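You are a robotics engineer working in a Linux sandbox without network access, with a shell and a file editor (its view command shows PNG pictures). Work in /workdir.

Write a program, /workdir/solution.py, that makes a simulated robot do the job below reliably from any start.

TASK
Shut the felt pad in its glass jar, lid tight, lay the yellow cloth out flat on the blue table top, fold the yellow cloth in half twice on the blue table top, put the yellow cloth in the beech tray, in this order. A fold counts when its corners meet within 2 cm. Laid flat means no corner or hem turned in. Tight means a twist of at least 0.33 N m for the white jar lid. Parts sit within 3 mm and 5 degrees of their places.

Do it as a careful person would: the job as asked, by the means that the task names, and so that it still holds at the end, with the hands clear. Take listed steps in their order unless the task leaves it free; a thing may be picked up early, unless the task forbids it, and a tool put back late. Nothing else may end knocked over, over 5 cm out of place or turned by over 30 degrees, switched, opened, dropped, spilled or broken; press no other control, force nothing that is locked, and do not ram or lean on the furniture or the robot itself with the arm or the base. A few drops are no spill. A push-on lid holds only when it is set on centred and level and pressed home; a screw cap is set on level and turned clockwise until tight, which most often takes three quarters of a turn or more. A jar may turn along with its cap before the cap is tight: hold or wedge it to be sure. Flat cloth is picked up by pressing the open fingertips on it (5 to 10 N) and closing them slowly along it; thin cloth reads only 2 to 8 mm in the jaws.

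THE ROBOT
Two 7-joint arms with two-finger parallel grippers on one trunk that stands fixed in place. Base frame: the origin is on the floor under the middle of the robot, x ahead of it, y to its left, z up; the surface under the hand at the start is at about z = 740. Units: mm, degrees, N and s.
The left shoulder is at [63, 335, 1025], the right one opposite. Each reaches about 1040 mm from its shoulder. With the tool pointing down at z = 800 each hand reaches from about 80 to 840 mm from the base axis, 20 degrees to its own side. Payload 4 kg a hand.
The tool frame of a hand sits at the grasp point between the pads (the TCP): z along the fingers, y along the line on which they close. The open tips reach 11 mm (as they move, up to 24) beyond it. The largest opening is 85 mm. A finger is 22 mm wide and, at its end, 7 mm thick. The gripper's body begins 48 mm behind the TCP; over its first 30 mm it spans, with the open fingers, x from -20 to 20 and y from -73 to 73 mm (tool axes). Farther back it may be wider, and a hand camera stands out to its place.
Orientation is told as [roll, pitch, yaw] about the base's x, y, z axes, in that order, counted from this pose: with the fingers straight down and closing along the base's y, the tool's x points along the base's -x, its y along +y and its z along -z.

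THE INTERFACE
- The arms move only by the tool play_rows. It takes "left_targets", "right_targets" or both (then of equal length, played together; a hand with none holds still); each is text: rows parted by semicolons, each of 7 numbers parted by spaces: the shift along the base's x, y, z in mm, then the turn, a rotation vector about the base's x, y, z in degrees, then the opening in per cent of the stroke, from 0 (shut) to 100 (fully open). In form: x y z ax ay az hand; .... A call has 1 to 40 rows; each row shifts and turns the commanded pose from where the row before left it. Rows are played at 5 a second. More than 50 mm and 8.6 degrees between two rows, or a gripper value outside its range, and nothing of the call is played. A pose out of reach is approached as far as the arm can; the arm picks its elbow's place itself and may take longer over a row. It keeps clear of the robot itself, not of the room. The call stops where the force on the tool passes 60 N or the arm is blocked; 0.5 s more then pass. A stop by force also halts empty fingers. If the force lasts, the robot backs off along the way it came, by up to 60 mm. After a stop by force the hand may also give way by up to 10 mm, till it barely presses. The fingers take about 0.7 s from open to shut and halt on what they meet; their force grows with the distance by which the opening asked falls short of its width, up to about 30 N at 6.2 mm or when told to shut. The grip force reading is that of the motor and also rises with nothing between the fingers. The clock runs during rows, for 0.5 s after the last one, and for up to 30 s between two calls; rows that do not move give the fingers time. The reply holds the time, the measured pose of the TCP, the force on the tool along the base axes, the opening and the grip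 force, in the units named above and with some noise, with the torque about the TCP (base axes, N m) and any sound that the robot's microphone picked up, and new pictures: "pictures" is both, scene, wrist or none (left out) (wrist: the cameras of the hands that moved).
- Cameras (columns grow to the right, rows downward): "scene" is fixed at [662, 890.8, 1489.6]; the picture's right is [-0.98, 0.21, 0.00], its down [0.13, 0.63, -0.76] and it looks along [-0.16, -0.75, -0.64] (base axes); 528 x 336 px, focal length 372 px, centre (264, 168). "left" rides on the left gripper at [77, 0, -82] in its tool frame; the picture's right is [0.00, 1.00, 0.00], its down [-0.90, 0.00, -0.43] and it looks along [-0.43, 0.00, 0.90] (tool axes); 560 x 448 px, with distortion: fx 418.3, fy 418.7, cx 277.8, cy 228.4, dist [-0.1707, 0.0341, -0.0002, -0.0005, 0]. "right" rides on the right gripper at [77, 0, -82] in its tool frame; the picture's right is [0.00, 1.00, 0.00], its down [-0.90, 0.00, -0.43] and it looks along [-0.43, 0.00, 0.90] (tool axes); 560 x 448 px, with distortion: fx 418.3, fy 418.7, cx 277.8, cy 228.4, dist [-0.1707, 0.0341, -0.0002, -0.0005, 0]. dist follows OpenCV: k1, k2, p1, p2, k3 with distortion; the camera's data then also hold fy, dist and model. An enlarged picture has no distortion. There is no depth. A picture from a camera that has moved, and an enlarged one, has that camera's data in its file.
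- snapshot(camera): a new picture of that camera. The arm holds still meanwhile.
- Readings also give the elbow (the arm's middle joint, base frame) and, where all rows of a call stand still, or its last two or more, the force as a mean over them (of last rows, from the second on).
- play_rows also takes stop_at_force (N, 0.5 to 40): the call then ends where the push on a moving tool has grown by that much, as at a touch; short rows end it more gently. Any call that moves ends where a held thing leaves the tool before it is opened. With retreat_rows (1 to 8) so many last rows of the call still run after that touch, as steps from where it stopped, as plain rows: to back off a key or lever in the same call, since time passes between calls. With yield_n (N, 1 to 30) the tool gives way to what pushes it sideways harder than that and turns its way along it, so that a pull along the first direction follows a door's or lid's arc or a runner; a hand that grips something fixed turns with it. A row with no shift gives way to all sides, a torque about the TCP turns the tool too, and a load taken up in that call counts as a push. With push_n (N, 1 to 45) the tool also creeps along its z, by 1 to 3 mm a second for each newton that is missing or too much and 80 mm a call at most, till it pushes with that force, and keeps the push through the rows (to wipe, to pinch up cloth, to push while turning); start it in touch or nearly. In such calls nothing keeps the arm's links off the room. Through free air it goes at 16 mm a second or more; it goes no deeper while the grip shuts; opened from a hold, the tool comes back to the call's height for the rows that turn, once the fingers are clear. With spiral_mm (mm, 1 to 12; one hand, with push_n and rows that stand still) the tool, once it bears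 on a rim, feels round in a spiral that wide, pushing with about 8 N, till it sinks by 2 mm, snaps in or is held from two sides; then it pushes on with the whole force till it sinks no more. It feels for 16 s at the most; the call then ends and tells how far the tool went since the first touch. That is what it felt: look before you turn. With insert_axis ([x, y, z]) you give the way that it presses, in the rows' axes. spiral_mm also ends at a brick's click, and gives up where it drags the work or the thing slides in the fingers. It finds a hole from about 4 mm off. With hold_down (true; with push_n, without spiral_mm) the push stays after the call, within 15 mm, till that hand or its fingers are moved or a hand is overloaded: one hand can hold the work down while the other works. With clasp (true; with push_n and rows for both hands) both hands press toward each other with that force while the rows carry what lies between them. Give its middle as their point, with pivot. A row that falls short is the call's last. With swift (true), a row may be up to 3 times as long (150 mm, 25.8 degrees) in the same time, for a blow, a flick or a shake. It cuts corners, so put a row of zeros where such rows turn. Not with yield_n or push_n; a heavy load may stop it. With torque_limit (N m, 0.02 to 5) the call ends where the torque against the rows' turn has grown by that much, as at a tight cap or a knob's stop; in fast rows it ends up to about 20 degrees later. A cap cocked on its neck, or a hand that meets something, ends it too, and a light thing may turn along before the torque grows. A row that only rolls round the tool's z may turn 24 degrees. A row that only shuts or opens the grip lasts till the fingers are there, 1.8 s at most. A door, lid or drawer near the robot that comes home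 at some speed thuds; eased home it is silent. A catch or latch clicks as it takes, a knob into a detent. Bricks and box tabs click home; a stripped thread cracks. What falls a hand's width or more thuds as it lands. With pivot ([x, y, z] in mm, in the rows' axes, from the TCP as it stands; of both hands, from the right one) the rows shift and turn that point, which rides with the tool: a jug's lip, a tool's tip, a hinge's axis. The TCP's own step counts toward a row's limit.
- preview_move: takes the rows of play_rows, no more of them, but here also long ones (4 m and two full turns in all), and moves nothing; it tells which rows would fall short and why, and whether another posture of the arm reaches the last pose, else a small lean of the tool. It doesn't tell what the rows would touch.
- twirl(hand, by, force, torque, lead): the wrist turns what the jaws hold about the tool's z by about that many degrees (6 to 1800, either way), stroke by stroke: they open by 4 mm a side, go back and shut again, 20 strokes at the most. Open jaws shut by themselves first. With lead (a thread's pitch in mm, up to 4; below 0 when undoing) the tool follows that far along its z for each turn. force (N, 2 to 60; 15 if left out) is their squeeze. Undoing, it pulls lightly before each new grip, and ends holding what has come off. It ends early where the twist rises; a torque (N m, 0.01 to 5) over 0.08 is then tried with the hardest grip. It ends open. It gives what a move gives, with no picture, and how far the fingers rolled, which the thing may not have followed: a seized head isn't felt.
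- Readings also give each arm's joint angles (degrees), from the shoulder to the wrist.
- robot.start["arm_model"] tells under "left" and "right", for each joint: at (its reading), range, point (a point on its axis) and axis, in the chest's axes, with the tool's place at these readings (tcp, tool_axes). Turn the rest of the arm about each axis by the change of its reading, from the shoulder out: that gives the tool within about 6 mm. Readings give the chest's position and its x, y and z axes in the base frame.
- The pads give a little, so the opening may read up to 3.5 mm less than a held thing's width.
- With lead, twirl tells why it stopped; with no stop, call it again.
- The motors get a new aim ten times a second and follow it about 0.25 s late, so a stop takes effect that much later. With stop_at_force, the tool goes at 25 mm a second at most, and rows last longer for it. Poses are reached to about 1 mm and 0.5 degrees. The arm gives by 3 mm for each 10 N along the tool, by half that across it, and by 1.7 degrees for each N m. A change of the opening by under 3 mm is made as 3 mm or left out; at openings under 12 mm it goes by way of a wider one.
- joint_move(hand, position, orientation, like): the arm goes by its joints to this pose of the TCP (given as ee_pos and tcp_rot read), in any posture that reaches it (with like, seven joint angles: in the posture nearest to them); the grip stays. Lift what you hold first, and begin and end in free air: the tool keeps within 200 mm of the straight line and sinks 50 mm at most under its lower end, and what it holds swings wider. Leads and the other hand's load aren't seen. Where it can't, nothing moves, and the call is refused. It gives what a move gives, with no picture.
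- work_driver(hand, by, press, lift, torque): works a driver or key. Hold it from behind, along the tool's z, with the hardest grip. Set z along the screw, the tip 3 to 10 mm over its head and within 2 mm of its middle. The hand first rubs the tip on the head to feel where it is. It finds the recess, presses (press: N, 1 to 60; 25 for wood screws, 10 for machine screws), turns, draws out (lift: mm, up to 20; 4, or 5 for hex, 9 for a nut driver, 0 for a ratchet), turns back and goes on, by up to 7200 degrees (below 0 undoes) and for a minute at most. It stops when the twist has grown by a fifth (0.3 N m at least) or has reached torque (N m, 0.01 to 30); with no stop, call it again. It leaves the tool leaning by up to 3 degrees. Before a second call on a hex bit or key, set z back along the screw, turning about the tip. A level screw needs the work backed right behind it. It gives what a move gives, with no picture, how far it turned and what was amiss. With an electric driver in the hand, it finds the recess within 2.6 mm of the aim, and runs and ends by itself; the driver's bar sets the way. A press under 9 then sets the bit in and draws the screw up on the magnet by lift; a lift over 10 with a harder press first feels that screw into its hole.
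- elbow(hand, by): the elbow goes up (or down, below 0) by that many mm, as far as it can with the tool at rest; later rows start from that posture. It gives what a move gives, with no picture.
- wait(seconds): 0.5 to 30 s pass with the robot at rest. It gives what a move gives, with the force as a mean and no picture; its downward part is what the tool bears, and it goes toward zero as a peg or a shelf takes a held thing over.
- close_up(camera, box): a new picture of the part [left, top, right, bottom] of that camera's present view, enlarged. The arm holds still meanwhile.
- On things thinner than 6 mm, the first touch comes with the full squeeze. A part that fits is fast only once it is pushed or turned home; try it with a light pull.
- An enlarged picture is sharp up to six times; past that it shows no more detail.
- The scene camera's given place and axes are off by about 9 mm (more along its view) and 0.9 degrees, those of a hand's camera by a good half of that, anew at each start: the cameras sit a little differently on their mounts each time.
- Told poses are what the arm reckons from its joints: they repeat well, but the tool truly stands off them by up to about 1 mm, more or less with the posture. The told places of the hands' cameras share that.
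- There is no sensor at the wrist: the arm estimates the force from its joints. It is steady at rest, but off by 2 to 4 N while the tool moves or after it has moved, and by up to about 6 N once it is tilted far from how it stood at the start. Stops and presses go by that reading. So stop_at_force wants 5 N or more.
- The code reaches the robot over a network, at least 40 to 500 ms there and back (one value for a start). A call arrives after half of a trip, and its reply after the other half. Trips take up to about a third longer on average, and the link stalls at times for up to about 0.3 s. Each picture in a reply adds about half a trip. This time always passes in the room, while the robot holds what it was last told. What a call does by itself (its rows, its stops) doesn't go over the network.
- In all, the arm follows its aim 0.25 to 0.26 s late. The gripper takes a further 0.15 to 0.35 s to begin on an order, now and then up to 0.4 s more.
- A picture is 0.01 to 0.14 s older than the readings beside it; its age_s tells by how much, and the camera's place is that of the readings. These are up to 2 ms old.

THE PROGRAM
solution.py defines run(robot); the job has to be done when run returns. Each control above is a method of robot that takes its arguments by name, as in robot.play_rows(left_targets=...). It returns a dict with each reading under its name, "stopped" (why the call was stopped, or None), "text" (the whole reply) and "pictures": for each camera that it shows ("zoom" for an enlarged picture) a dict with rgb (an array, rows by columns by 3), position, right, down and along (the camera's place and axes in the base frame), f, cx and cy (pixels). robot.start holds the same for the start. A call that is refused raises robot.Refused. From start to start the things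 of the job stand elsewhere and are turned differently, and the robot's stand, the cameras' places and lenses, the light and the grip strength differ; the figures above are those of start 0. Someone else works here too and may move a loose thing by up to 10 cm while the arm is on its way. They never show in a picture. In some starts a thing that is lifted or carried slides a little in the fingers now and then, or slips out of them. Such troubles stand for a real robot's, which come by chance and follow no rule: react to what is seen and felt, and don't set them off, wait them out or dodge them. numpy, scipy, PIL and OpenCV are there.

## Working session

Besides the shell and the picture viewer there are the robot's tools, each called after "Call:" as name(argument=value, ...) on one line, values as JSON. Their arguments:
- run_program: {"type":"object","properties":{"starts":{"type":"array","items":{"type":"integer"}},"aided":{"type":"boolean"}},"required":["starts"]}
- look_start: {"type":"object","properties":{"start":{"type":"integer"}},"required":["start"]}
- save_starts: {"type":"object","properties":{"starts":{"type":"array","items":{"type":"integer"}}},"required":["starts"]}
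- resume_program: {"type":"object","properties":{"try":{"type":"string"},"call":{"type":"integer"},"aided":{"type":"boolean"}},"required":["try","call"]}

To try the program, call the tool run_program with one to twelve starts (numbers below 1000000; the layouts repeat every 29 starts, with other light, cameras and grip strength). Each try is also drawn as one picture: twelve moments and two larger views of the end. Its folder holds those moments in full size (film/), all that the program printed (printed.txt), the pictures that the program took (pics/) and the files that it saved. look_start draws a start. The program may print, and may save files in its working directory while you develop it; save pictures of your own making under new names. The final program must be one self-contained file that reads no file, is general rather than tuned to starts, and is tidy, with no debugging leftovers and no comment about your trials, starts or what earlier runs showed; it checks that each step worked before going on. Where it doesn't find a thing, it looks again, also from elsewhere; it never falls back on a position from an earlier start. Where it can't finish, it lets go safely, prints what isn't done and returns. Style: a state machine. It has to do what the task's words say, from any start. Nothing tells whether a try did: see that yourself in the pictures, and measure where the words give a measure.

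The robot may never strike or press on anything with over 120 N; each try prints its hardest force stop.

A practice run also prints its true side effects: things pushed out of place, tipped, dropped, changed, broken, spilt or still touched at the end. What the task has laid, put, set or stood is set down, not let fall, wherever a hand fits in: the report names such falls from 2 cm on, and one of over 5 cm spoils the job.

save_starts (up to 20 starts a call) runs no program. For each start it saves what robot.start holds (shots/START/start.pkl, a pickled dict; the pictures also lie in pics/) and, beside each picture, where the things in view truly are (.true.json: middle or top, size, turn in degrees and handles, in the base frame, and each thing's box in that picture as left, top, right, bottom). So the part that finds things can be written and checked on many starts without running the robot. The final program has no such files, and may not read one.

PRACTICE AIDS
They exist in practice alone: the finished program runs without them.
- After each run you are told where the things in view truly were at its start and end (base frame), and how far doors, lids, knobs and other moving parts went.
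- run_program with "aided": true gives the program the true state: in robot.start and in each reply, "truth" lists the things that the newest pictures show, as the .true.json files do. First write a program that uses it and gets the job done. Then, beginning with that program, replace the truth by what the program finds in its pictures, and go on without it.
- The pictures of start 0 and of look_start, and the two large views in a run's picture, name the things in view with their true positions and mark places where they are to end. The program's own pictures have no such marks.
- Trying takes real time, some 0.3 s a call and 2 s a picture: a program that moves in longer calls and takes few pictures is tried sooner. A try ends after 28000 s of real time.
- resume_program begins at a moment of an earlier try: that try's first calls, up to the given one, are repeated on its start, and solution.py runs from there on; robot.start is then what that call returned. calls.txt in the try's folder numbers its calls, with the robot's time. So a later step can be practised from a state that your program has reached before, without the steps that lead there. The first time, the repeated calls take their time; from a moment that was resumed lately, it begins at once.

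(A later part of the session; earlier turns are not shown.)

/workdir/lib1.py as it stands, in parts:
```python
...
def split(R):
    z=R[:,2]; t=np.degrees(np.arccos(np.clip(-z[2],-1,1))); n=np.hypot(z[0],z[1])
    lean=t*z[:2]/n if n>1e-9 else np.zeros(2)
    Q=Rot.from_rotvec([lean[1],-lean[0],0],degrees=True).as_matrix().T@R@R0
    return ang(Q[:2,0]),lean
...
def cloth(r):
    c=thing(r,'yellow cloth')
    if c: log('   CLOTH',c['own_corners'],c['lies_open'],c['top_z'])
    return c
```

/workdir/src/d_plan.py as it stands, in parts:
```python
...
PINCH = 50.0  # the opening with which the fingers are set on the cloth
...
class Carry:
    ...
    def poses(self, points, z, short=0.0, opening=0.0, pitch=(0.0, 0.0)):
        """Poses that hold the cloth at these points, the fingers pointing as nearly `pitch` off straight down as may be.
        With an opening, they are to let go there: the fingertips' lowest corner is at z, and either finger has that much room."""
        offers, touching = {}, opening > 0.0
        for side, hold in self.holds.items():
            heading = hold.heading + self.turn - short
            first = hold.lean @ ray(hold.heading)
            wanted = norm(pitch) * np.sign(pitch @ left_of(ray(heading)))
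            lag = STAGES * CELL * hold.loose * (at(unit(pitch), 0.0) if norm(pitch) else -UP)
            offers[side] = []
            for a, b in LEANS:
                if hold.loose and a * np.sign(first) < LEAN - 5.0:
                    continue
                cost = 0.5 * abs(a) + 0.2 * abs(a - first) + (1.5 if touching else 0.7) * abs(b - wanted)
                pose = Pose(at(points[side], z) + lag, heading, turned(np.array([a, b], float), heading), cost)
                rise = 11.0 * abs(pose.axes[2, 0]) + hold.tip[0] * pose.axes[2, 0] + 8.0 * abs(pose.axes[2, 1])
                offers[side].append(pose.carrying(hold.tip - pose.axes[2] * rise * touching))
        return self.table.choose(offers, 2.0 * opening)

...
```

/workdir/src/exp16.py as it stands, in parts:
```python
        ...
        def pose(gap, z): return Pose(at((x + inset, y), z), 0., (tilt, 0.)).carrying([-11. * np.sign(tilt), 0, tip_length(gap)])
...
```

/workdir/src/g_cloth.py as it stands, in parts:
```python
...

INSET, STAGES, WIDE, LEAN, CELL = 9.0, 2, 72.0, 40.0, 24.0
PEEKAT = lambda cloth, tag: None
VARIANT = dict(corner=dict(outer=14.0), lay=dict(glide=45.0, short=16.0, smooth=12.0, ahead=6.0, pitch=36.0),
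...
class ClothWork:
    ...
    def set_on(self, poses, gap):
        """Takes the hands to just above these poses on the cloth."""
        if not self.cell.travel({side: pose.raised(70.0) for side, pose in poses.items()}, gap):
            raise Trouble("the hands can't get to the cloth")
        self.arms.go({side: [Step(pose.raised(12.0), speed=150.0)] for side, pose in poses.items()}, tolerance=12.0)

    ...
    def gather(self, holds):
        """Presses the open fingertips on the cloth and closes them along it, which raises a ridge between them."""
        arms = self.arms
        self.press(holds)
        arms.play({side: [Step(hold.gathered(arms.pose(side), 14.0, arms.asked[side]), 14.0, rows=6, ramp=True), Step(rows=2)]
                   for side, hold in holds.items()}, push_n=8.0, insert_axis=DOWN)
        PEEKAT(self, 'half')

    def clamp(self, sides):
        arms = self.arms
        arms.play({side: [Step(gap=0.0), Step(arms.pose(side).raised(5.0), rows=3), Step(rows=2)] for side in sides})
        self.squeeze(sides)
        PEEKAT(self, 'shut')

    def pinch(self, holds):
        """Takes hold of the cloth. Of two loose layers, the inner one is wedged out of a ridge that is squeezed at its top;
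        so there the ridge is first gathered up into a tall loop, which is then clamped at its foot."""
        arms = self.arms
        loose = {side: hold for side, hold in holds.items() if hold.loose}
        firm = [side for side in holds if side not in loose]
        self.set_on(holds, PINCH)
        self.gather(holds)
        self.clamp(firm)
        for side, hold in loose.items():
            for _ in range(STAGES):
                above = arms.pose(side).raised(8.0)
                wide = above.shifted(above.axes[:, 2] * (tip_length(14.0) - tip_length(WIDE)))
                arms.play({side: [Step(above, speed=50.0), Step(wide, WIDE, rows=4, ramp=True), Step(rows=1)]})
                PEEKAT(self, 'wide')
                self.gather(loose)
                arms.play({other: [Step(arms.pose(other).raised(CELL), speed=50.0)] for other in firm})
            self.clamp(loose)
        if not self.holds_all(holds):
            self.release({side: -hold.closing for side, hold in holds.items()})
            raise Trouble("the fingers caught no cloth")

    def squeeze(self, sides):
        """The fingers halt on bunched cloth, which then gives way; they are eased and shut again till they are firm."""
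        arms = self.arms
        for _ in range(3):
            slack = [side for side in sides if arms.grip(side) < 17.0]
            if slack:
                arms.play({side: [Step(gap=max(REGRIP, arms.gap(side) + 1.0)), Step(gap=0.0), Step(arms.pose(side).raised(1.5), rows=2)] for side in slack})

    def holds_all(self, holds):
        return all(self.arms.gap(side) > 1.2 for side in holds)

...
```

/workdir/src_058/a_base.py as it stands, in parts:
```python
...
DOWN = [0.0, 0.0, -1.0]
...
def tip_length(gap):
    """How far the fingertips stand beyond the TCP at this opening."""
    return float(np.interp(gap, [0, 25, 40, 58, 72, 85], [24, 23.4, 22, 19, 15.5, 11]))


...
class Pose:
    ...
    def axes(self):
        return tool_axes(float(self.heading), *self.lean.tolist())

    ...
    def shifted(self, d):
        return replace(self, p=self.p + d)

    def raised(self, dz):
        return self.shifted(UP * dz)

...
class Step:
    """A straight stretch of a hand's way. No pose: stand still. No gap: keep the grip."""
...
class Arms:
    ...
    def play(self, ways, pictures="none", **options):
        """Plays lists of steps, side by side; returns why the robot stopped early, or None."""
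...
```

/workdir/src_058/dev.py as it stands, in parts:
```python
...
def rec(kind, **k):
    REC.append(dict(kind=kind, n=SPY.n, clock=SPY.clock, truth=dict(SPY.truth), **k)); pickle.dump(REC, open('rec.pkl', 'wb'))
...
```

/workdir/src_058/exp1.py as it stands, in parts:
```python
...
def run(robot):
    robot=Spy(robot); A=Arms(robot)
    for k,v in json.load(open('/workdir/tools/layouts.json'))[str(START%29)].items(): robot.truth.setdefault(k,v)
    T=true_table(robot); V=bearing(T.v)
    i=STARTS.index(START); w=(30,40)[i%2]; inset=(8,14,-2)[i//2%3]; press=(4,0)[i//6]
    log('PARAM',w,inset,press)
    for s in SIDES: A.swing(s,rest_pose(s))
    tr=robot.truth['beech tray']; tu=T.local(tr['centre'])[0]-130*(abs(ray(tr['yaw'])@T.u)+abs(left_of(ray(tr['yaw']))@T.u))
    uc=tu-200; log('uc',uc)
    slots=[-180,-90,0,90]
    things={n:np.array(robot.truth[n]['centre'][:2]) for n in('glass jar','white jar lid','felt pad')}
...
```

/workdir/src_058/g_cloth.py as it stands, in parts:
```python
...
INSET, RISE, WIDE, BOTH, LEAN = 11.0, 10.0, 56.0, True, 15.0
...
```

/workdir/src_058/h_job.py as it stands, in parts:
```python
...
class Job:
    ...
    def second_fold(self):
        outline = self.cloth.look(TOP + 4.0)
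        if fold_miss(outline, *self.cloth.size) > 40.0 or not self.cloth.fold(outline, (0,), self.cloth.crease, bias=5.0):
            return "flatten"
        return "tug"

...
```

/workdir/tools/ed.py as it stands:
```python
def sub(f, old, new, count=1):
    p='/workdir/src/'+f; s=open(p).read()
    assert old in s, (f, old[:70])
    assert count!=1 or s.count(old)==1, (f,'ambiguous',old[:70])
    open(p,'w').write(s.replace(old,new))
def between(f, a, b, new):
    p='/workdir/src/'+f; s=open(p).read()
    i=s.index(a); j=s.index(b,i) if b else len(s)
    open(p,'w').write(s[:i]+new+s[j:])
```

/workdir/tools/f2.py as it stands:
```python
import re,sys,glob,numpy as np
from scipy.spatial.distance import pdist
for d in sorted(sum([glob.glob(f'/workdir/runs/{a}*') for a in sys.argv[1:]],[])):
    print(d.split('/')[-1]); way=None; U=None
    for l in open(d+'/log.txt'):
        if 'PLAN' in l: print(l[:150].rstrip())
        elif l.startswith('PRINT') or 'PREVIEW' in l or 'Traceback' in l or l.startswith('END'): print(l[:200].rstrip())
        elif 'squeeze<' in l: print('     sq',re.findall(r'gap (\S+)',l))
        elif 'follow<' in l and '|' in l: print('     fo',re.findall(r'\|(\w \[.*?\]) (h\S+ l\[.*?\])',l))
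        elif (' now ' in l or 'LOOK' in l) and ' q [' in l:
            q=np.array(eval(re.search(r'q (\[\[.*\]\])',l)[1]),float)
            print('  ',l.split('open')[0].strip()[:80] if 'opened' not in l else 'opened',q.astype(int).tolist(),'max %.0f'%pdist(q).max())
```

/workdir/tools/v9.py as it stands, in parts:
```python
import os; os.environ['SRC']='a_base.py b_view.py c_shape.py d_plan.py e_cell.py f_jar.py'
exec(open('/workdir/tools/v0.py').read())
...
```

View /workdir/out/m.png

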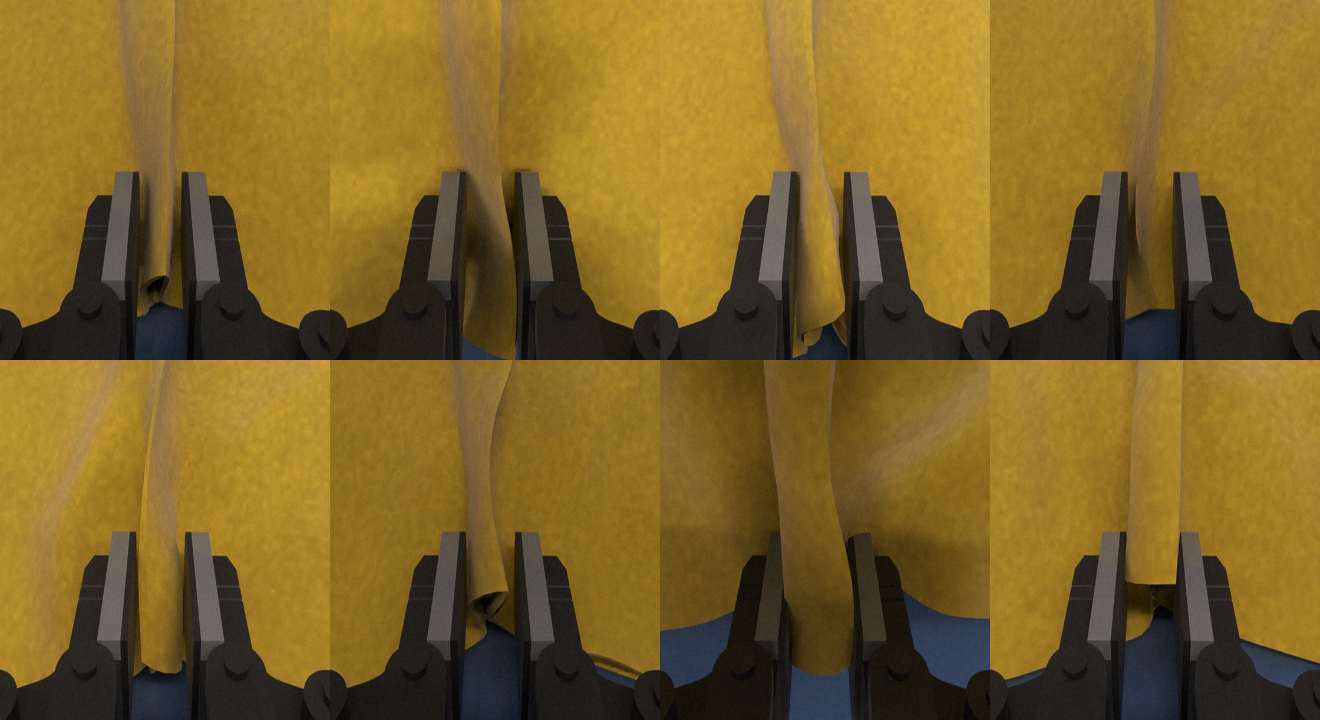

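```bash
cd /workdir && python - <<'E'
import sys; sys.path.insert(0,'/workdir/tools')
from ed import *
sub('g_cloth.py',"INSET, STAGES, WIDE, LEAN, CELL = 9.0, 2, 72.0, 40.0, 24.0","INSET, STAGES, WIDE, LEAN, PRESS = 17.0, 2, 78.0, 38.0, 9.0")
between('g_cloth.py',"        self.set_on(holds, PINCH)\n        self.gather(holds)\n        self.clamp(firm)","        if not self.holds_all(holds):",'''        self.set_on(holds, PINCH)
        if loose:
            for stage in range(STAGES):
                for side in loose:
                    above = arms.pose(side).raised(15.0 * bool(stage))
                    wide = above.shifted(above.axes[:, 2] * (tip_length(arms.asked[side]) - tip_length(WIDE)))
                    arms.play({side: [Step(above, speed=80.0), Step(wide, WIDE, rows=4, ramp=True), Step(rows=1)]})
                    PEEKAT(self, 'wide')
                self.gather(loose if stage else holds)
                if not stage:
                    self.clamp(firm)
                rise = (WIDE - (14.0 if stage else PINCH)) / 2
                arms.play({other: [Step(arms.pose(other).raised(rise), speed=50.0)] for other in firm})
            self.clamp(holds if BOTH else loose)
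            self.squeeze(firm)
        else:
            self.gather(holds)
            self.clamp(holds)
''')
sub('g_cloth.py',"PEEKAT = lambda","BOTH = False\nPEEKAT = lambda")
sub('g_cloth.py',"for side, hold in holds.items()}, push_n=8.0, insert_axis=DOWN)\n        PEEKAT(self, 'half')","for side, hold in holds.items()}, push_n=PRESS, insert_axis=DOWN)\n        PEEKAT(self, 'half')")
sub('d_plan.py',"lag = STAGES * CELL * hold.loose","lag = (STAGES * (WIDE - 14.0) + 14.0 - PINCH) / 2 * hold.loose")
sub('h_job.py',"self.cloth.crease, bias=5.0)","self.cloth.crease, bias=BIAS)")
sub('g_cloth.py',"BOTH = False","BOTH, BIAS = False, 2.0")
E
cat > src/p.py <<'E'
P = dict(run='028_start3', n=174, pics=('shut','half','hung','landed','opened'), set=dict(), tug=True)
E
tools/b.sh dev.py exp13.py p.py
```

```text
2186 solution.py
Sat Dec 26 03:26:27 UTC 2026
```

Call:
resume_program(try="028_start3", call=174, aided=true)

```text
start 3: the program ran to its end; ended at 546 s after 69 calls; force stops 0; side effects: none; picture: runs/061_start3/film.png
truly, at the start (base frame, mm): glass jar middle [612.0, 37.0, 770.0], turned 30.0 degrees; felt pad middle [754.0, 148.0, 752.0], turned -19.0 degrees; white jar lid middle [623.0, 242.0, 747.0], turned 144.0 degrees; yellow cloth middle [683.0, -120.0, 764.0], its own corners [[663.0, -126.0, 741.0], [650.0, -242.0, 741.0], [787.0, -109.0, 741.0], [732.0, 23.0, 749.0]], 22% lying open; blue table top top [700.0, -140.0, 740.0], turned 90.0 degrees; cloth tray top [734.0, -454.0, 746.0], turned -98.0 degrees
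truly, at the end (base frame, mm): glass jar middle [503.0, 322.0, 770.0], turned -49.0 degrees; white jar lid middle [503.0, 322.0, 796.0], turned 130.0 degrees; yellow cloth middle [760.0, -165.0, 744.0], its own corners [[648.0, -118.0, 746.0], [650.0, -112.0, 741.0], [651.0, -101.0, 743.0], [654.0, -114.0, 745.0]], 26% lying open; blue table top top [700.0, -140.0, 740.0], turned 90.0 degrees; cloth tray top [734.0, -454.0, 746.0], turned -98.0 degrees; beech tray middle [734.0, -454.0, 757.0], turned -98.0 degrees; short maple divider middle [415.0, 542.0, 769.0], turned -90.0 degrees; short maple divider middle [415.0, 572.0, 769.0], turned -90.0 degrees; short maple divider middle [415.0, 602.0, 769.0], turned -90.0 degrees; short maple divider middle [415.0, 632.0, 769.0], turned -90.0 degrees; short maple divider middle [415.0, 662.0, 769.0], turned -90.0 degrees; slotted holder middle [415.0, 632.0, 750.0], turned -90.0 degrees; short maple divider middle [415.0, 692.0, 769.0], turned -90.0 degrees; short maple divider middle [415.0, 722.0, 769.0], turned -90.0 degrees
```

```bash
cd /workdir && python tools/f2.py 061; cat > tools/w4.py <<'E'
import cv2,glob,numpy as np,sys,pickle
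# one hand's wrist pictures (enlarged round the fingers) and the last look
run,hand=sys.argv[1],sys.argv[2]; S=float(sys.argv[3]) if len(sys.argv)>3 else 1.0
for d in sorted(glob.glob(f'/workdir/runs/{run}*')):
    o=448*(hand=='r')
    ims=[cv2.imread(f)[o+110:o+400,135:425] for f in sorted(glob.glob(d+'/my_*'))]
    if len(sys.argv)>4: ims=[ims[int(i)] for i in sys.argv[4].split(',')]
    z=[x['zoom']['rgb'][:,:,::-1] for x in pickle.load(open(d+'/rec.pkl','rb')) if x['kind']=='look'][1:][-1:]
    ims+=[cv2.resize(i,(290,290),interpolation=cv2.INTER_AREA) for i in z]
    n=-(-len(ims)//2) if len(ims)>6 else len(ims); ims+=[ims[0]*0]*(-len(ims)%n)
    cv2.imwrite('/workdir/out/m.png',cv2.resize(np.vstack([np.hstack(ims[i:i+n]) for i in range(0,len(ims),n)]),None,fx=S,fy=S,interpolation=cv2.INTER_CUBIC))
E
python tools/w4.py 061 r 1
```

```text
061_start3
   LOOK share 0.506 whole True flat False sides [354. 186. 359. 187.] miss 7 TRUE [[537, 209, 743], [538, -149, 743], [541, -152, 741], [538, 204, 741]] max 361
  PLAN fold True span 159->0.0 cost 179 turn 23 way 22 edge [-152    0] l[-165   14] cl-0 tilt8 r[-165 -144] cl-0 tilt40
   now wide l 50.4/0 r 78.8/0 [[537, 209, 743], [538, -149, 743], [541, -152, 741], [538, 204, 741]] max 361
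   now half l 14.4/1 r 13.7/2 [[530, 175, 743], [520, -108, 743], [522, -111, 741], [533, 172, 741]] max 286
   now shut l 2.3/24 r 13.7/2 [[535, 175, 743], [522, -108, 743], [524, -111, 741], [538, 172, 741]] max 286
   now wide l 2.3/25 r 78.4/0 [[535, 177, 743], [522, -108, 743], [523, -110, 741], [537, 174, 741]] max 287
   now half l 2.3/25 r 15.6/4 [[510, 134, 743], [508, -66, 743], [509, -70, 741], [514, 131, 741]] max 204
     sq ['4.4/25']
   now shut l 2.3/25 r 4.4/25 [[512, 132, 743], [507, -61, 744], [513, -77, 741], [516, 129, 741]] max 209
     fo [('l [676.2  27.3 988.9]', 'h22 l[11  5]'), ('r [520.2 -38.7 942.9]', 'h23 l[33 14]')]
     fo [('l [708.5 214.8 989.3]', 'h23 l[11  5]'), ('r [551.4 148.5 943.1]', 'h23 l[33 14]')]
   now hung l 2.0/25 r 4.4/26 [[526, 142, 816], [542, 118, 812], [539, 132, 803], [533, 145, 813]] max 29
     fo [('l [764.4  81.1 908.3]', 'h23 l[16 -6]'), ('r [610.2  12.  862.4]', 'h23 l[33 14]')]
   now grazed l 2.0/24 r 4.4/25 [[572, 28, 744], [582, 15, 741], [578, 30, 741], [578, 29, 743]] max 17
     fo [('l [823.7 -59.9 795. ]', 'h23 l[ 25 -28]'), ('r [ 664.2 -115.2  791.5]', 'h23 l[15 58]')]
   now glide l 2.3/24 r 4.4/25 [[593, -22, 745], [602, -27, 741], [602, -12, 742], [600, -18, 744]] max 15
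     fo [('l [829.  -84.6 773.8]', 'h23 l[ 31 -13]'), ('r [ 669.4 -129.   770.5]', 'h23 l[19 47]')]
   now landed l 2.3/25 r 4.4/24 [[598, -33, 745], [606, -29, 741], [607, -18, 743], [604, -27, 745]] max 18
   opened [[601, -24, 745], [609, -24, 741], [609, -13, 743], [607, -20, 744]] max 14
   LOOK share 0.252 whole True flat False sides [184. 180. 193. 176.] miss 7 TRUE [[601, -24, 745], [609, -24, 741], [609, -13, 743], [607, -20, 744]] max 14
   now half l 85.2/0 r 14.8/3 [[604, -27, 745], [609, -24, 741], [609, -13, 744], [609, -23, 745]] max 15
     sq ['5.6/25']
   now shut l 85.2/0 r 5.6/25 [[604, -28, 745], [608, -25, 741], [608, -14, 743], [610, -24, 745]] max 15
     fo [('r [ 779.2 -205.1  787.3]', 'h20 l[11  4]')]
     fo [('r [ 785.  -215.8  775.8]', 'h20 l[12  4]')]
   opened [[648, -118, 746], [650, -112, 741], [651, -101, 743], [654, -114, 745]] max 18
END 545.5 real 315
```

View /workdir/out/m.png

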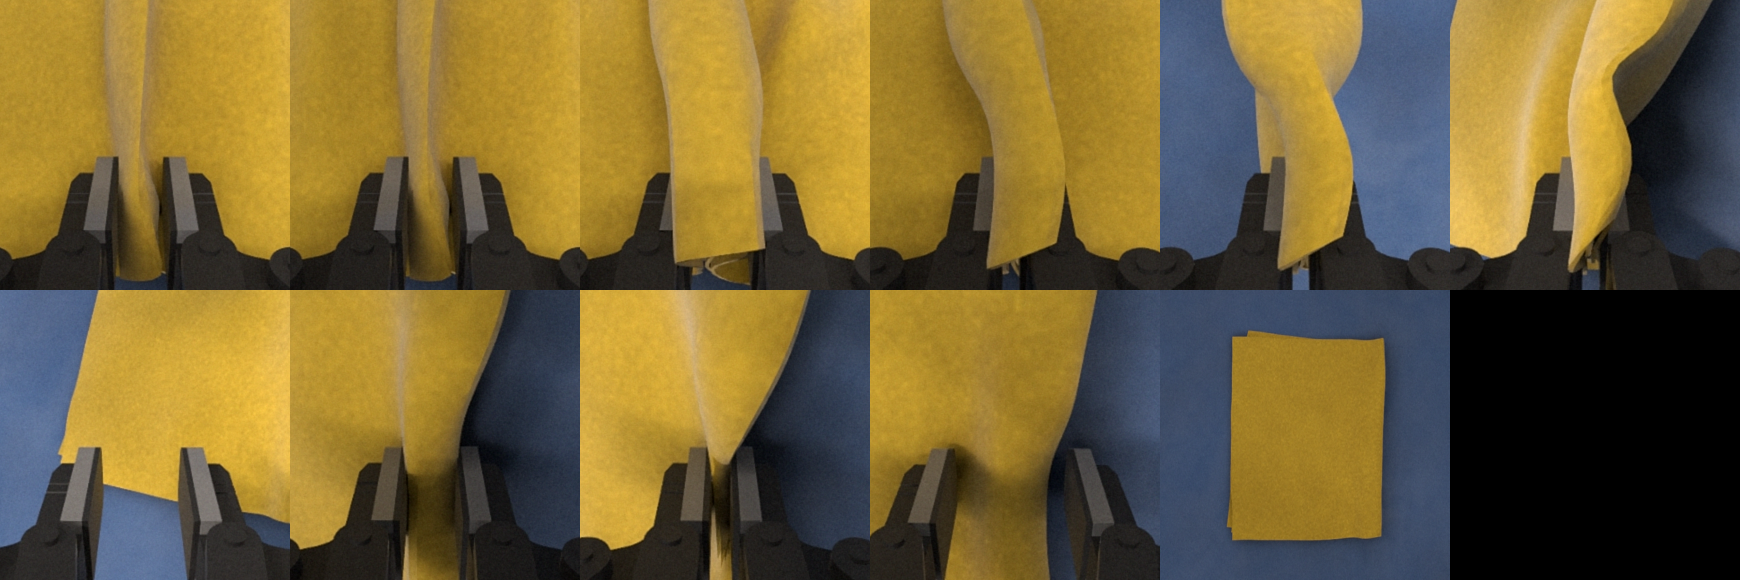

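```bash
cd /workdir && wc -l src/*.py && cat src/g_cloth.py
```

```text
   415 src/a_base.py
   143 src/b_view.py
   115 src/c_shape.py
   365 src/d_plan.py
   139 src/dev.py
   196 src/e_cell.py
   105 src/exp1.py
    37 src/exp10.py
    62 src/exp11.py
    45 src/exp12.py
    19 src/exp13.py
    32 src/exp14.py
    41 src/exp15.py
    22 src/exp16.py
    98 src/exp2.py
    32 src/exp3.py
     6 src/exp4.py
    10 src/exp5.py
    19 src/exp6.py
    16 src/exp7.py
    24 src/exp8.py
    27 src/exp9.py
    32 src/explib.py
    55 src/explib4.py
   277 src/f_jar.py
   362 src/g_cloth.py
   154 src/h_job.py
     1 src/p.py
  2849 total


# ---------------------------------------------------------------- the cloth

INSET, STAGES, WIDE, LEAN, PRESS = 17.0, 2, 78.0, 38.0, 9.0
BOTH, BIAS = False, 2.0
PEEKAT = lambda cloth, tag: None
VARIANT = dict(corner=dict(outer=14.0), lay=dict(glide=45.0, short=16.0, smooth=12.0, ahead=6.0, pitch=36.0),
               fold1=dict(pitch=-48.0), fold2=dict(pitch=-48.0, graze=8.0, drags=(180.0, 140.0, 100.0)))
REGRIP = 4.0


def is_flat(outline):
    """Whether the outline is that of the whole cloth, with no corner or hem turned in."""
    corners = outline.corners()
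    rim = [xy for k in range(4) for xy in np.linspace(corners[k - 1], corners[k], 9)]
    return bool(outline.whole and outline.share > 0.99 and np.abs(sides_of(corners) - np.tile(CLOTH, 2) - 1.5).max() < 10.0
                and min(outline.depth(xy) for xy in rim) > -7.0)


def fold_miss(outline, long, short):
    """Roughly by how much the corners of a folded cloth miss each other, told by how much larger its outline is than
    `long` by `short`, where `short` is the halved side."""
    sides = sides_of(outline.corners())
    return min(max(np.hypot(2.0 * max(0.0, sides[k + 1] - short), max(0.0, sides[[k, k - 2]].max() - long)),
                   np.hypot(2.0 * max(0.0, sides[k - 1] - short), 0.0), long - sides[[k, k - 2]].min(),
                   short - sides[[k + 1, k - 1]].min()) for k in (0, 1))


def dog_ears(outline):
    """The corners that are turned in, of a cloth that lies almost flat."""
    corners = outline.corners()
    ways = [unit(unit(corners[k - 1] - corners[k]) + unit(corners[k - 3] - corners[k])) for k in range(4)]
    return [Corner(xy, left_of(inward), inward, inset=0.0, exact=True) for xy, inward in zip(corners, ways)
            if outline.share > 0.9 and outline.depth(xy) < -5.5]


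def edge_corner(outline, index, sense, chord):
    along = unit(outline.way(index, sense) + chord)
    return Corner(outline.points[index], along, sense * left_of(along))


def tip_corner(outline, index):
    inward = turned(outline.way(index, 1), outline.angle(index) / 2)
    return Corner(outline.points[index], turned(inward, 45.0), turned(inward, -45.0), 45.0)


def spreading_choices(outline, table, trail):
    """Pairs of places to take a crumpled cloth by, with their worth and whether the cloth is slack between them.
    Best are the two ends of a whole edge, next a square corner and a point far along its edge, last any two tips.
    What trailed in the last lay hung free, so its corners are true ones, and single."""
    points, count = outline.points, len(outline.points)
    tips = [i for i in outline.tips() if table.margin(points[i]) > 0.0]
    square = {i: np.exp(-((outline.angle(i) - 90.0) / 22.0) ** 2) for i in tips}
    fresh = {i: np.clip(1.0 - ((points[i] - points) @ trail).max() / 220.0, 0.0, 1.0) if trail is not None else 0.0 for i in tips}
    for i, j in itertools.permutations(tips, 2):
        chord, arc = points[j] - points[i], outline.stretch(i, 1, 0.0, 2.0 * ((j - i) % count))
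        bow = np.abs((arc - points[i]) @ left_of(unit(chord))).max()
        if CLOTH[1] - 55.0 < norm(chord) < CLOTH[0] + 14.0 and bow < 45.0:
            worth = 2.4 + square[i] + square[j] + 0.7 * (fresh[i] + fresh[j]) - np.abs(CLOTH - 5.0 - norm(chord)).min() / 60.0 - bow / 50.0
            yield worth, [edge_corner(outline, i, 1, unit(chord)), edge_corner(outline, j, -1, -unit(chord))], False
    for i, sense in itertools.product(tips, (1, -1)):
        end = (i + sense * int(outline.straight(i, sense) / 2)) % count
        length = norm(points[end] - points[i])
        flap = np.radians(np.clip(2.0 * outline.angle(end) - 180.0, 1.0, 90.0))
        length = min(length, CLOTH[1]) - 15.0 - max(0.0, min((CLOTH.mean() - length) * np.cos(flap), HEM / np.tan(flap)))
        if length > 150.0 and outline.share < 0.8:
            far = (i + sense * int(length / 2)) % count
            chord = unit(points[far] - points[i])
            yield (square[i] * (0.8 + 1.5 * length / CLOTH[0] + fresh[i]),
                   [edge_corner(outline, i, sense, chord), edge_corner(outline, far, -sense, -chord)], False)
    for i, j in itertools.combinations(tips, 2):
        apart = norm(points[i] - points[j])
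        if 175.0 < apart < 400.0:
            worth = 0.3 + 0.3 * (square[i] + square[j]) + 0.4 * (square[i] * fresh[i] + square[j] * fresh[j])
            yield worth, [tip_corner(outline, i), tip_corner(outline, j)], True


class ClothWork:
    """Pinches the cloth up, lets it hang, and lays it down again: flat, folded, or in the tray."""

    def __init__(self, cell):
        self.cell, self.arms = cell, cell.arms
        self.chance = np.random.default_rng(1)
        self.trail = None
        self.shares = []
        self.size = self.crease = None
        self.expected = None

    def zone(self):
        """The free part of the top, between the jar at its left end and the tray."""
        cell, top = self.cell, self.cell.top
        left = max([-top.half[0] + 30.0] + [top.local(xy)[0] + 68.0 for disc, xy in cell.places.items() if disc is SHUT_JAR])
        right = top.local(cell.tray.corners)[:, 0].min() - 12.0
        left = min(left, right - 425.0)
        return Patch(top.point((left + right) / 2, 0.0), top.u, np.array([(right - left) / 2, top.half[1] - 22.0]))

    def look(self, level=TOP + 2.0):
        cell = self.cell
        near = next(xy for xy in (self.expected, cell.outline and cell.outline.middle, self.zone().centre) if xy is not None)
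        self.expected = None
        return cell.look_at_cloth(near, level)

    def rehearse(self, route):
        """Whether the robot itself finds that the hands can go from rest along this route, and back."""
        cell, top = self.cell, self.cell.top
        cell.retire()
        return self.arms.can_play({side: top.way(side, self.arms.pose(side), first.raised(70.0), PINCH)
                                   + [Step(poses[side]) for poses in route] + top.way(side, route[-1][side], top.rest(side))[:2]
                                   for side, first in route[0].items()})

    def pick(self, plans):
        """The first of the plans that passes its rehearsal, or None."""
        return next((plan for plan in itertools.islice(plans, 8)
                     if self.rehearse([plan.carry.holds, *plan.lift, *plan.run])), None)

    def plan(self, outline, corners, lay):
        return self.pick(plans_to_lay(self.cell.table(), self.zone(), outline, corners, lay))

    def set_on(self, poses, gap):
        """Takes the hands to just above these poses on the cloth."""
        if not self.cell.travel({side: pose.raised(70.0) for side, pose in poses.items()}, gap):
            raise Trouble("the hands can't get to the cloth")
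        self.arms.go({side: [Step(pose.raised(12.0), speed=150.0)] for side, pose in poses.items()}, tolerance=12.0)

    def press(self, holds):
        """Presses the open fingertips down on the cloth."""
        arms = self.arms
        free = {side: arms.force(side)[2] for side in holds}
        for rows in (9, 4, 4):
            arms.play({side: [Step(rows=rows)] for side in holds}, push_n=8.0, insert_axis=DOWN)
            if all(arms.force(side)[2] > min(6.5, free[side] + 5.5) for side in holds):
                break

    def gather(self, holds):
        """Presses the open fingertips on the cloth and closes them along it, which raises a ridge between them."""
        arms = self.arms
        self.press(holds)
        arms.play({side: [Step(hold.gathered(arms.pose(side), 14.0, arms.asked[side]), 14.0, rows=6, ramp=True), Step(rows=2)]
                   for side, hold in holds.items()}, push_n=PRESS, insert_axis=DOWN)
        PEEKAT(self, 'half')

    def clamp(self, sides):
        arms = self.arms
        arms.play({side: [Step(gap=0.0), Step(arms.pose(side).raised(5.0), rows=3), Step(rows=2)] for side in sides})
        self.squeeze(sides)
        PEEKAT(self, 'shut')

    def pinch(self, holds):
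        """Takes hold of the cloth. Of two loose layers, the inner one is wedged out of a ridge that is squeezed at its top;
        so there the ridge is first gathered up into a tall loop, which is then clamped at its foot."""
        arms = self.arms
        loose = {side: hold for side, hold in holds.items() if hold.loose}
        firm = [side for side in holds if side not in loose]
        self.set_on(holds, PINCH)
        if loose:
            for stage in range(STAGES):
                for side in loose:
                    above = arms.pose(side).raised(15.0 * bool(stage))
                    wide = above.shifted(above.axes[:, 2] * (tip_length(arms.asked[side]) - tip_length(WIDE)))
                    arms.play({side: [Step(above, speed=80.0), Step(wide, WIDE, rows=4, ramp=True), Step(rows=1)]})
                    PEEKAT(self, 'wide')
                self.gather(loose if stage else holds)
                if not stage:
                    self.clamp(firm)
                rise = (WIDE - (14.0 if stage else PINCH)) / 2
                arms.play({other: [Step(arms.pose(other).raised(rise), speed=50.0)] for other in firm})
            self.clamp(holds if BOTH else loose)
            self.squeeze(firm)
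        else:
            self.gather(holds)
            self.clamp(holds)
        if not self.holds_all(holds):
            self.release({side: -hold.closing for side, hold in holds.items()})
            raise Trouble("the fingers caught no cloth")

    def squeeze(self, sides):
        """The fingers halt on bunched cloth, which then gives way; they are eased and shut again till they are firm."""
        arms = self.arms
        for _ in range(3):
            slack = [side for side in sides if arms.grip(side) < 17.0]
            if slack:
                arms.play({side: [Step(gap=max(REGRIP, arms.gap(side) + 1.0)), Step(gap=0.0), Step(arms.pose(side).raised(1.5), rows=2)] for side in slack})

    def holds_all(self, holds):
        return all(self.arms.gap(side) > 1.2 for side in holds)

    def follow(self, route, speed, pictures="none"):
        """Goes along a route with the cloth; a hand that loses it on the way goes on all the same."""
        ways = {side: [Step(poses[side], speed=speed) for poses in route] for side in route[0]}
        if pictures != "none":
            ways = {side: way + [Step(rows=3)] for side, way in ways.items()}
        for _ in range(3):
            stopped = self.arms.play(ways, pictures=pictures)
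            if not stopped:
                return
            if "left the tool" not in stopped:
                break
            side = next(iter(ways))
            gaps = [norm(step.pose.p - self.arms.pose(side).p) for step in ways[side] if step.pose]
            ways = {side: way[int(np.argmin(gaps)):] for side, way in ways.items()}
        raise Trouble(stopped)

    def release(self, outward, opening=PINCH, strokes=()):
        """Opens the fingers on the top with the inner one still, so that the outer one strokes the hem out."""
        arms = self.arms
        arms.play({side: [Step(rows=4)] for side in outward}, push_n=4.0, insert_axis=DOWN)
        shrunk = tip_length(0.0) - tip_length(opening)
        arms.play({side: [Step(arms.pose(side).shifted(at(way * opening / 2, 0.0) + shrunk * arms.pose(side).axes[:, 2]),
                               opening, rows=6, ramp=True), Step(rows=2)] for side, way in outward.items()},
                  push_n=4.0, insert_axis=DOWN)
        PEEKAT(self, 'opened')
        for stroke in strokes:
            arms.play({side: [Step(arms.pose(side).shifted(at(shift, 0.0)), speed=30.0), Step(rows=1)] for side, shift in stroke.items()},
                      push_n=6.0, insert_axis=DOWN)
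        arms.play({side: [Step(arms.pose(side).raised(70.0), speed=150.0)] for side in outward})

    def slip_off(self, sides):
        """Opens leaning fingers a little, the lower one staying where it is, and draws them back off the fold."""
        ways = {}
        for side in sides:
            pose = self.arms.pose(side)
            opened = pose.shifted(pose.axes[:, 1] * np.sign(pose.axes[2, 1]) * 10.0)
            clear = opened.shifted(-40.0 * pose.axes[:, 2])
            ways[side] = [Step(opened, 24.0, rows=4, ramp=True), Step(rows=2), Step(clear, speed=50.0), Step(clear.raised(50.0))]
        self.arms.play(ways)
        PEEKAT(self, 'opened')

    def stretch(self, plan):
        """Moves the hands apart till the cloth is taut between them; returns the way down for that span."""
        carry, lay, arms = plan.carry, plan.lay, self.arms
        height = TOP + lay.tail + 70.0
        wide = replace(carry, spread=lay.span / carry.span)
        out = np.diff([carry.points(plan.hub)["left"], wide.points(plan.hub)["left"]], axis=0)[0]
        leans = wide.poses(wide.points(plan.hub), height)
        self.follow([{side: leans[side].shifted(at(out * k, 0.0)) for side, k in zip(SIDES, (-1, 1))}], 200.0)
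        arms.play({side: [Step(leans[side], speed=20.0)] for side in SIDES}, stop_at_force=5.0)
        tips = [arms.pose(side).p + arms.pose(side).axes @ carry.holds[side].tip for side in SIDES]
        carry.spread = (norm(tips[0] - tips[1]) - 4.0) / carry.span
        runs = (carry.run(replace(plan.lane, start=plan.lane.start + shift, edge=plan.lane.edge + shift), lay)
                for shift in np.outer([0.0, 1.0, -1.0], unit(out) * (lay.span - carry.span * carry.spread) / 2))
        run = next(filter(None, runs), None)
        if run is None:
            raise Trouble("the cloth can't be laid at this span")
        return run

    def lay_down(self, plan):
        """Takes the cloth up and lays it out along the plan's lane."""
        carry, lane = plan.carry, plan.lane
        self.pinch(carry.holds)
        self.follow(plan.lift, 220.0)
        run = self.stretch(plan) if plan.lay.span > carry.span > 0.0 else plan.run
        self.follow(run[:1], 180.0)
        self.arms.call("wait", seconds=0.8)
        PEEKAT(self, 'hung')
        if plan.lay.graze:
            self.follow(run[1:3], 100.0)
            PEEKAT(self, 'grazed')
        self.follow(run[3 if plan.lay.graze else 1:4], 160.0)
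        PEEKAT(self, 'glide')
        self.follow(run[4:], 60.0)
        PEEKAT(self, 'landed')
        middle = np.mean([pose.p[:2] for pose in run[-1].values()], axis=0)
        across = left_of(lane.way)
        strokes = [{side: lane.way * plan.lay.ahead + across * np.sign(across @ (pose.p[:2] - middle)) * plan.lay.smooth
                    for side, pose in run[-1].items()}] if plan.lay.smooth else []
        if plan.lay.pitch < 0.0:
            self.slip_off(carry.holds)
        else:
            self.release({side: -turned(hold.closing, carry.turn) if hold.gather else lane.way for side, hold in carry.holds.items()},
                         PINCH, strokes)
        self.trail, self.expected = lane.way, lane.edge + lane.way * plan.lay.length / 2

    def sweep(self, corners, outline):
        """Opens the fingers on the cloth at each of the corners, so that the outer one strokes a dog-ear out."""
        for corner in corners:
            for holds in sorted(pinches(self.cell.table(), [corner], outline, 1.0), key=cost_of):
                (side, hold), = holds.items()
                shut = hold.gathered(hold, 0.0)
                if self.rehearse([{side: shut}, {side: hold.shifted(at(-10.0 * hold.closing, 0.0))}]):
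                    self.set_on({side: shut}, 0.0)
                    self.press(holds)
                    self.release({side: -hold.closing}, 70.0)
                    break

    def spread_out(self, outline):
        """One round of opening the cloth up. After rounds that gained nothing, it is shaken up by one tip."""
        table, zone, plans = self.cell.table(), self.zone(), []
        self.shares.append(outline.share)
        near_misses = sum(share > 0.85 for share in self.shares)
        stuck = near_misses > 8 or len(self.shares) > 3 and max(self.shares[-3:]) < min(self.shares[-4] + 0.04, 0.8)
        whim = 2.5 if near_misses > 3 and outline.share > 0.85 else 0.3
        choices = [(worth + self.chance.uniform(0.0, whim if worth > 2.6 else 0.3), corners, slack)
                   for worth, corners, slack in spreading_choices(outline, table, self.trail)]
        for worth, corners, slack in sorted([] if stuck else choices, key=lambda choice: -choice[0])[:14]:
            if plans and (len(plans) > 2 or worth < max(plan[0] for plan in plans)):
                break
            apart = norm(corners[0].point - corners[1].point)
            whole = apart > CLOTH[1] - 28.0 and not slack
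            length = CLOTH.sum() - min(CLOTH, key=lambda side: abs(side - apart)) if whole else CLOTH[0]
            if whole and outline.share > 0.7:
                corners = [replace(corner, **VARIANT["corner"]) for corner in corners]
            for span in (370.0, 290.0) if slack else (378.0, 0.0) if whole else (0.0,):
                lay = Lay(zone, length, min(max(apart, span) + 70.0 * (not whole), 390.0), corners[0].outer + (HEM - 7.0) * ray(corners[0].angle * whole)[0],
                          span=span, fussy=0.3 if slack else 1.0, **(VARIANT["lay"] if whole else {}))
                plan = self.plan(outline, corners, lay)
                if plan:
                    plans.append((worth - plan.cost / 130.0, plan))
                    break
        if not plans:
            self.shares.clear()
            return self.drag(outline, self.chance.permutation(outline.tips()))
        self.lay_down(max(plans, key=lambda plan: plan[0])[1])

    def drag(self, outline, tips):
        """Lifts the cloth with one hand by the first of these tips that can be had, and lays it along the front."""
        table, zone = self.cell.table(), self.zone()
        front = Patch(zone.point(0.0, -50.0), zone.u, zone.half - [0.0, 50.0])
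        for index in tips:
            corners = [tip_corner(outline, index)]
            plan = table.margin(corners[0].point) > -25.0 and self.plan(outline, corners, Lay(front, CLOTH[0], 200.0, fussy=0.2))
            if plan:
                return self.lay_down(plan)
        raise Trouble("no part of the cloth can be pinched")

    def shove(self, outline):
        """Takes the tip of the heap that lies nearest to the small things over to the heap's far side."""
        cell = self.cell
        things = np.array(list(cell.places.values()))
        zone = self.zone()
        back = Patch(zone.point(zone.half[0] - 120.0, 60.0), zone.u, np.array([120.0, zone.half[1] - 60.0]))
        for index in sorted(outline.tips(), key=lambda i: cdist(outline.points[i:i + 1], things).min()):
            corners = [tip_corner(outline, index)]
            plan = self.plan(outline, corners, Lay(back, 200.0, 150.0, fussy=0.2))
            if plan:
                return self.lay_down(plan)
        raise Trouble("the cloth can't be got out of the way")

    def fold(self, outline, sides, crease, bias):
        """Lifts the cloth by both ends of its middle line, so that the halves hang evenly, and lays it down so.
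        The lower half takes the longer way round the fingers, so it is given `bias` more. Tells whether there was a way."""
        plans = [plans_to_fold(self.cell.table(), self.zone(), self.cell.tray, outline, k, crease) for k in sides]
        plan = self.pick(heapq.merge(*plans))
        if plan is None:
            return False
        upper = at(turned(-plan.lane.way, -plan.carry.turn), 0.0)
        plan.carry.holds = {side: hold.shifted(upper * bias) for side, hold in plan.carry.holds.items()}
        self.lay_down(plan)
        self.size, self.crease, self.trail = (plan.lay.width, plan.lay.length), plan.lane.way, None
        return True

    def tow(self, outline, tows_from):
        """Takes the folded cloth by its last crease and draws it along. Tells whether there was a way."""
        for holds, route, way in routes_to_tow(self.cell.table(), outline, self.crease, tows_from)[:6]:
            if self.rehearse([holds, *route]):
                self.pinch(holds)
                self.follow(route[:-1], 130.0)
                self.follow(route[-1:], 60.0)
                self.release(dict.fromkeys(holds, way), 34.0)
                self.crease, self.expected = way, next(iter(route[-1].values())).p[:2] - 55.0 * way
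                return True
        return False
```

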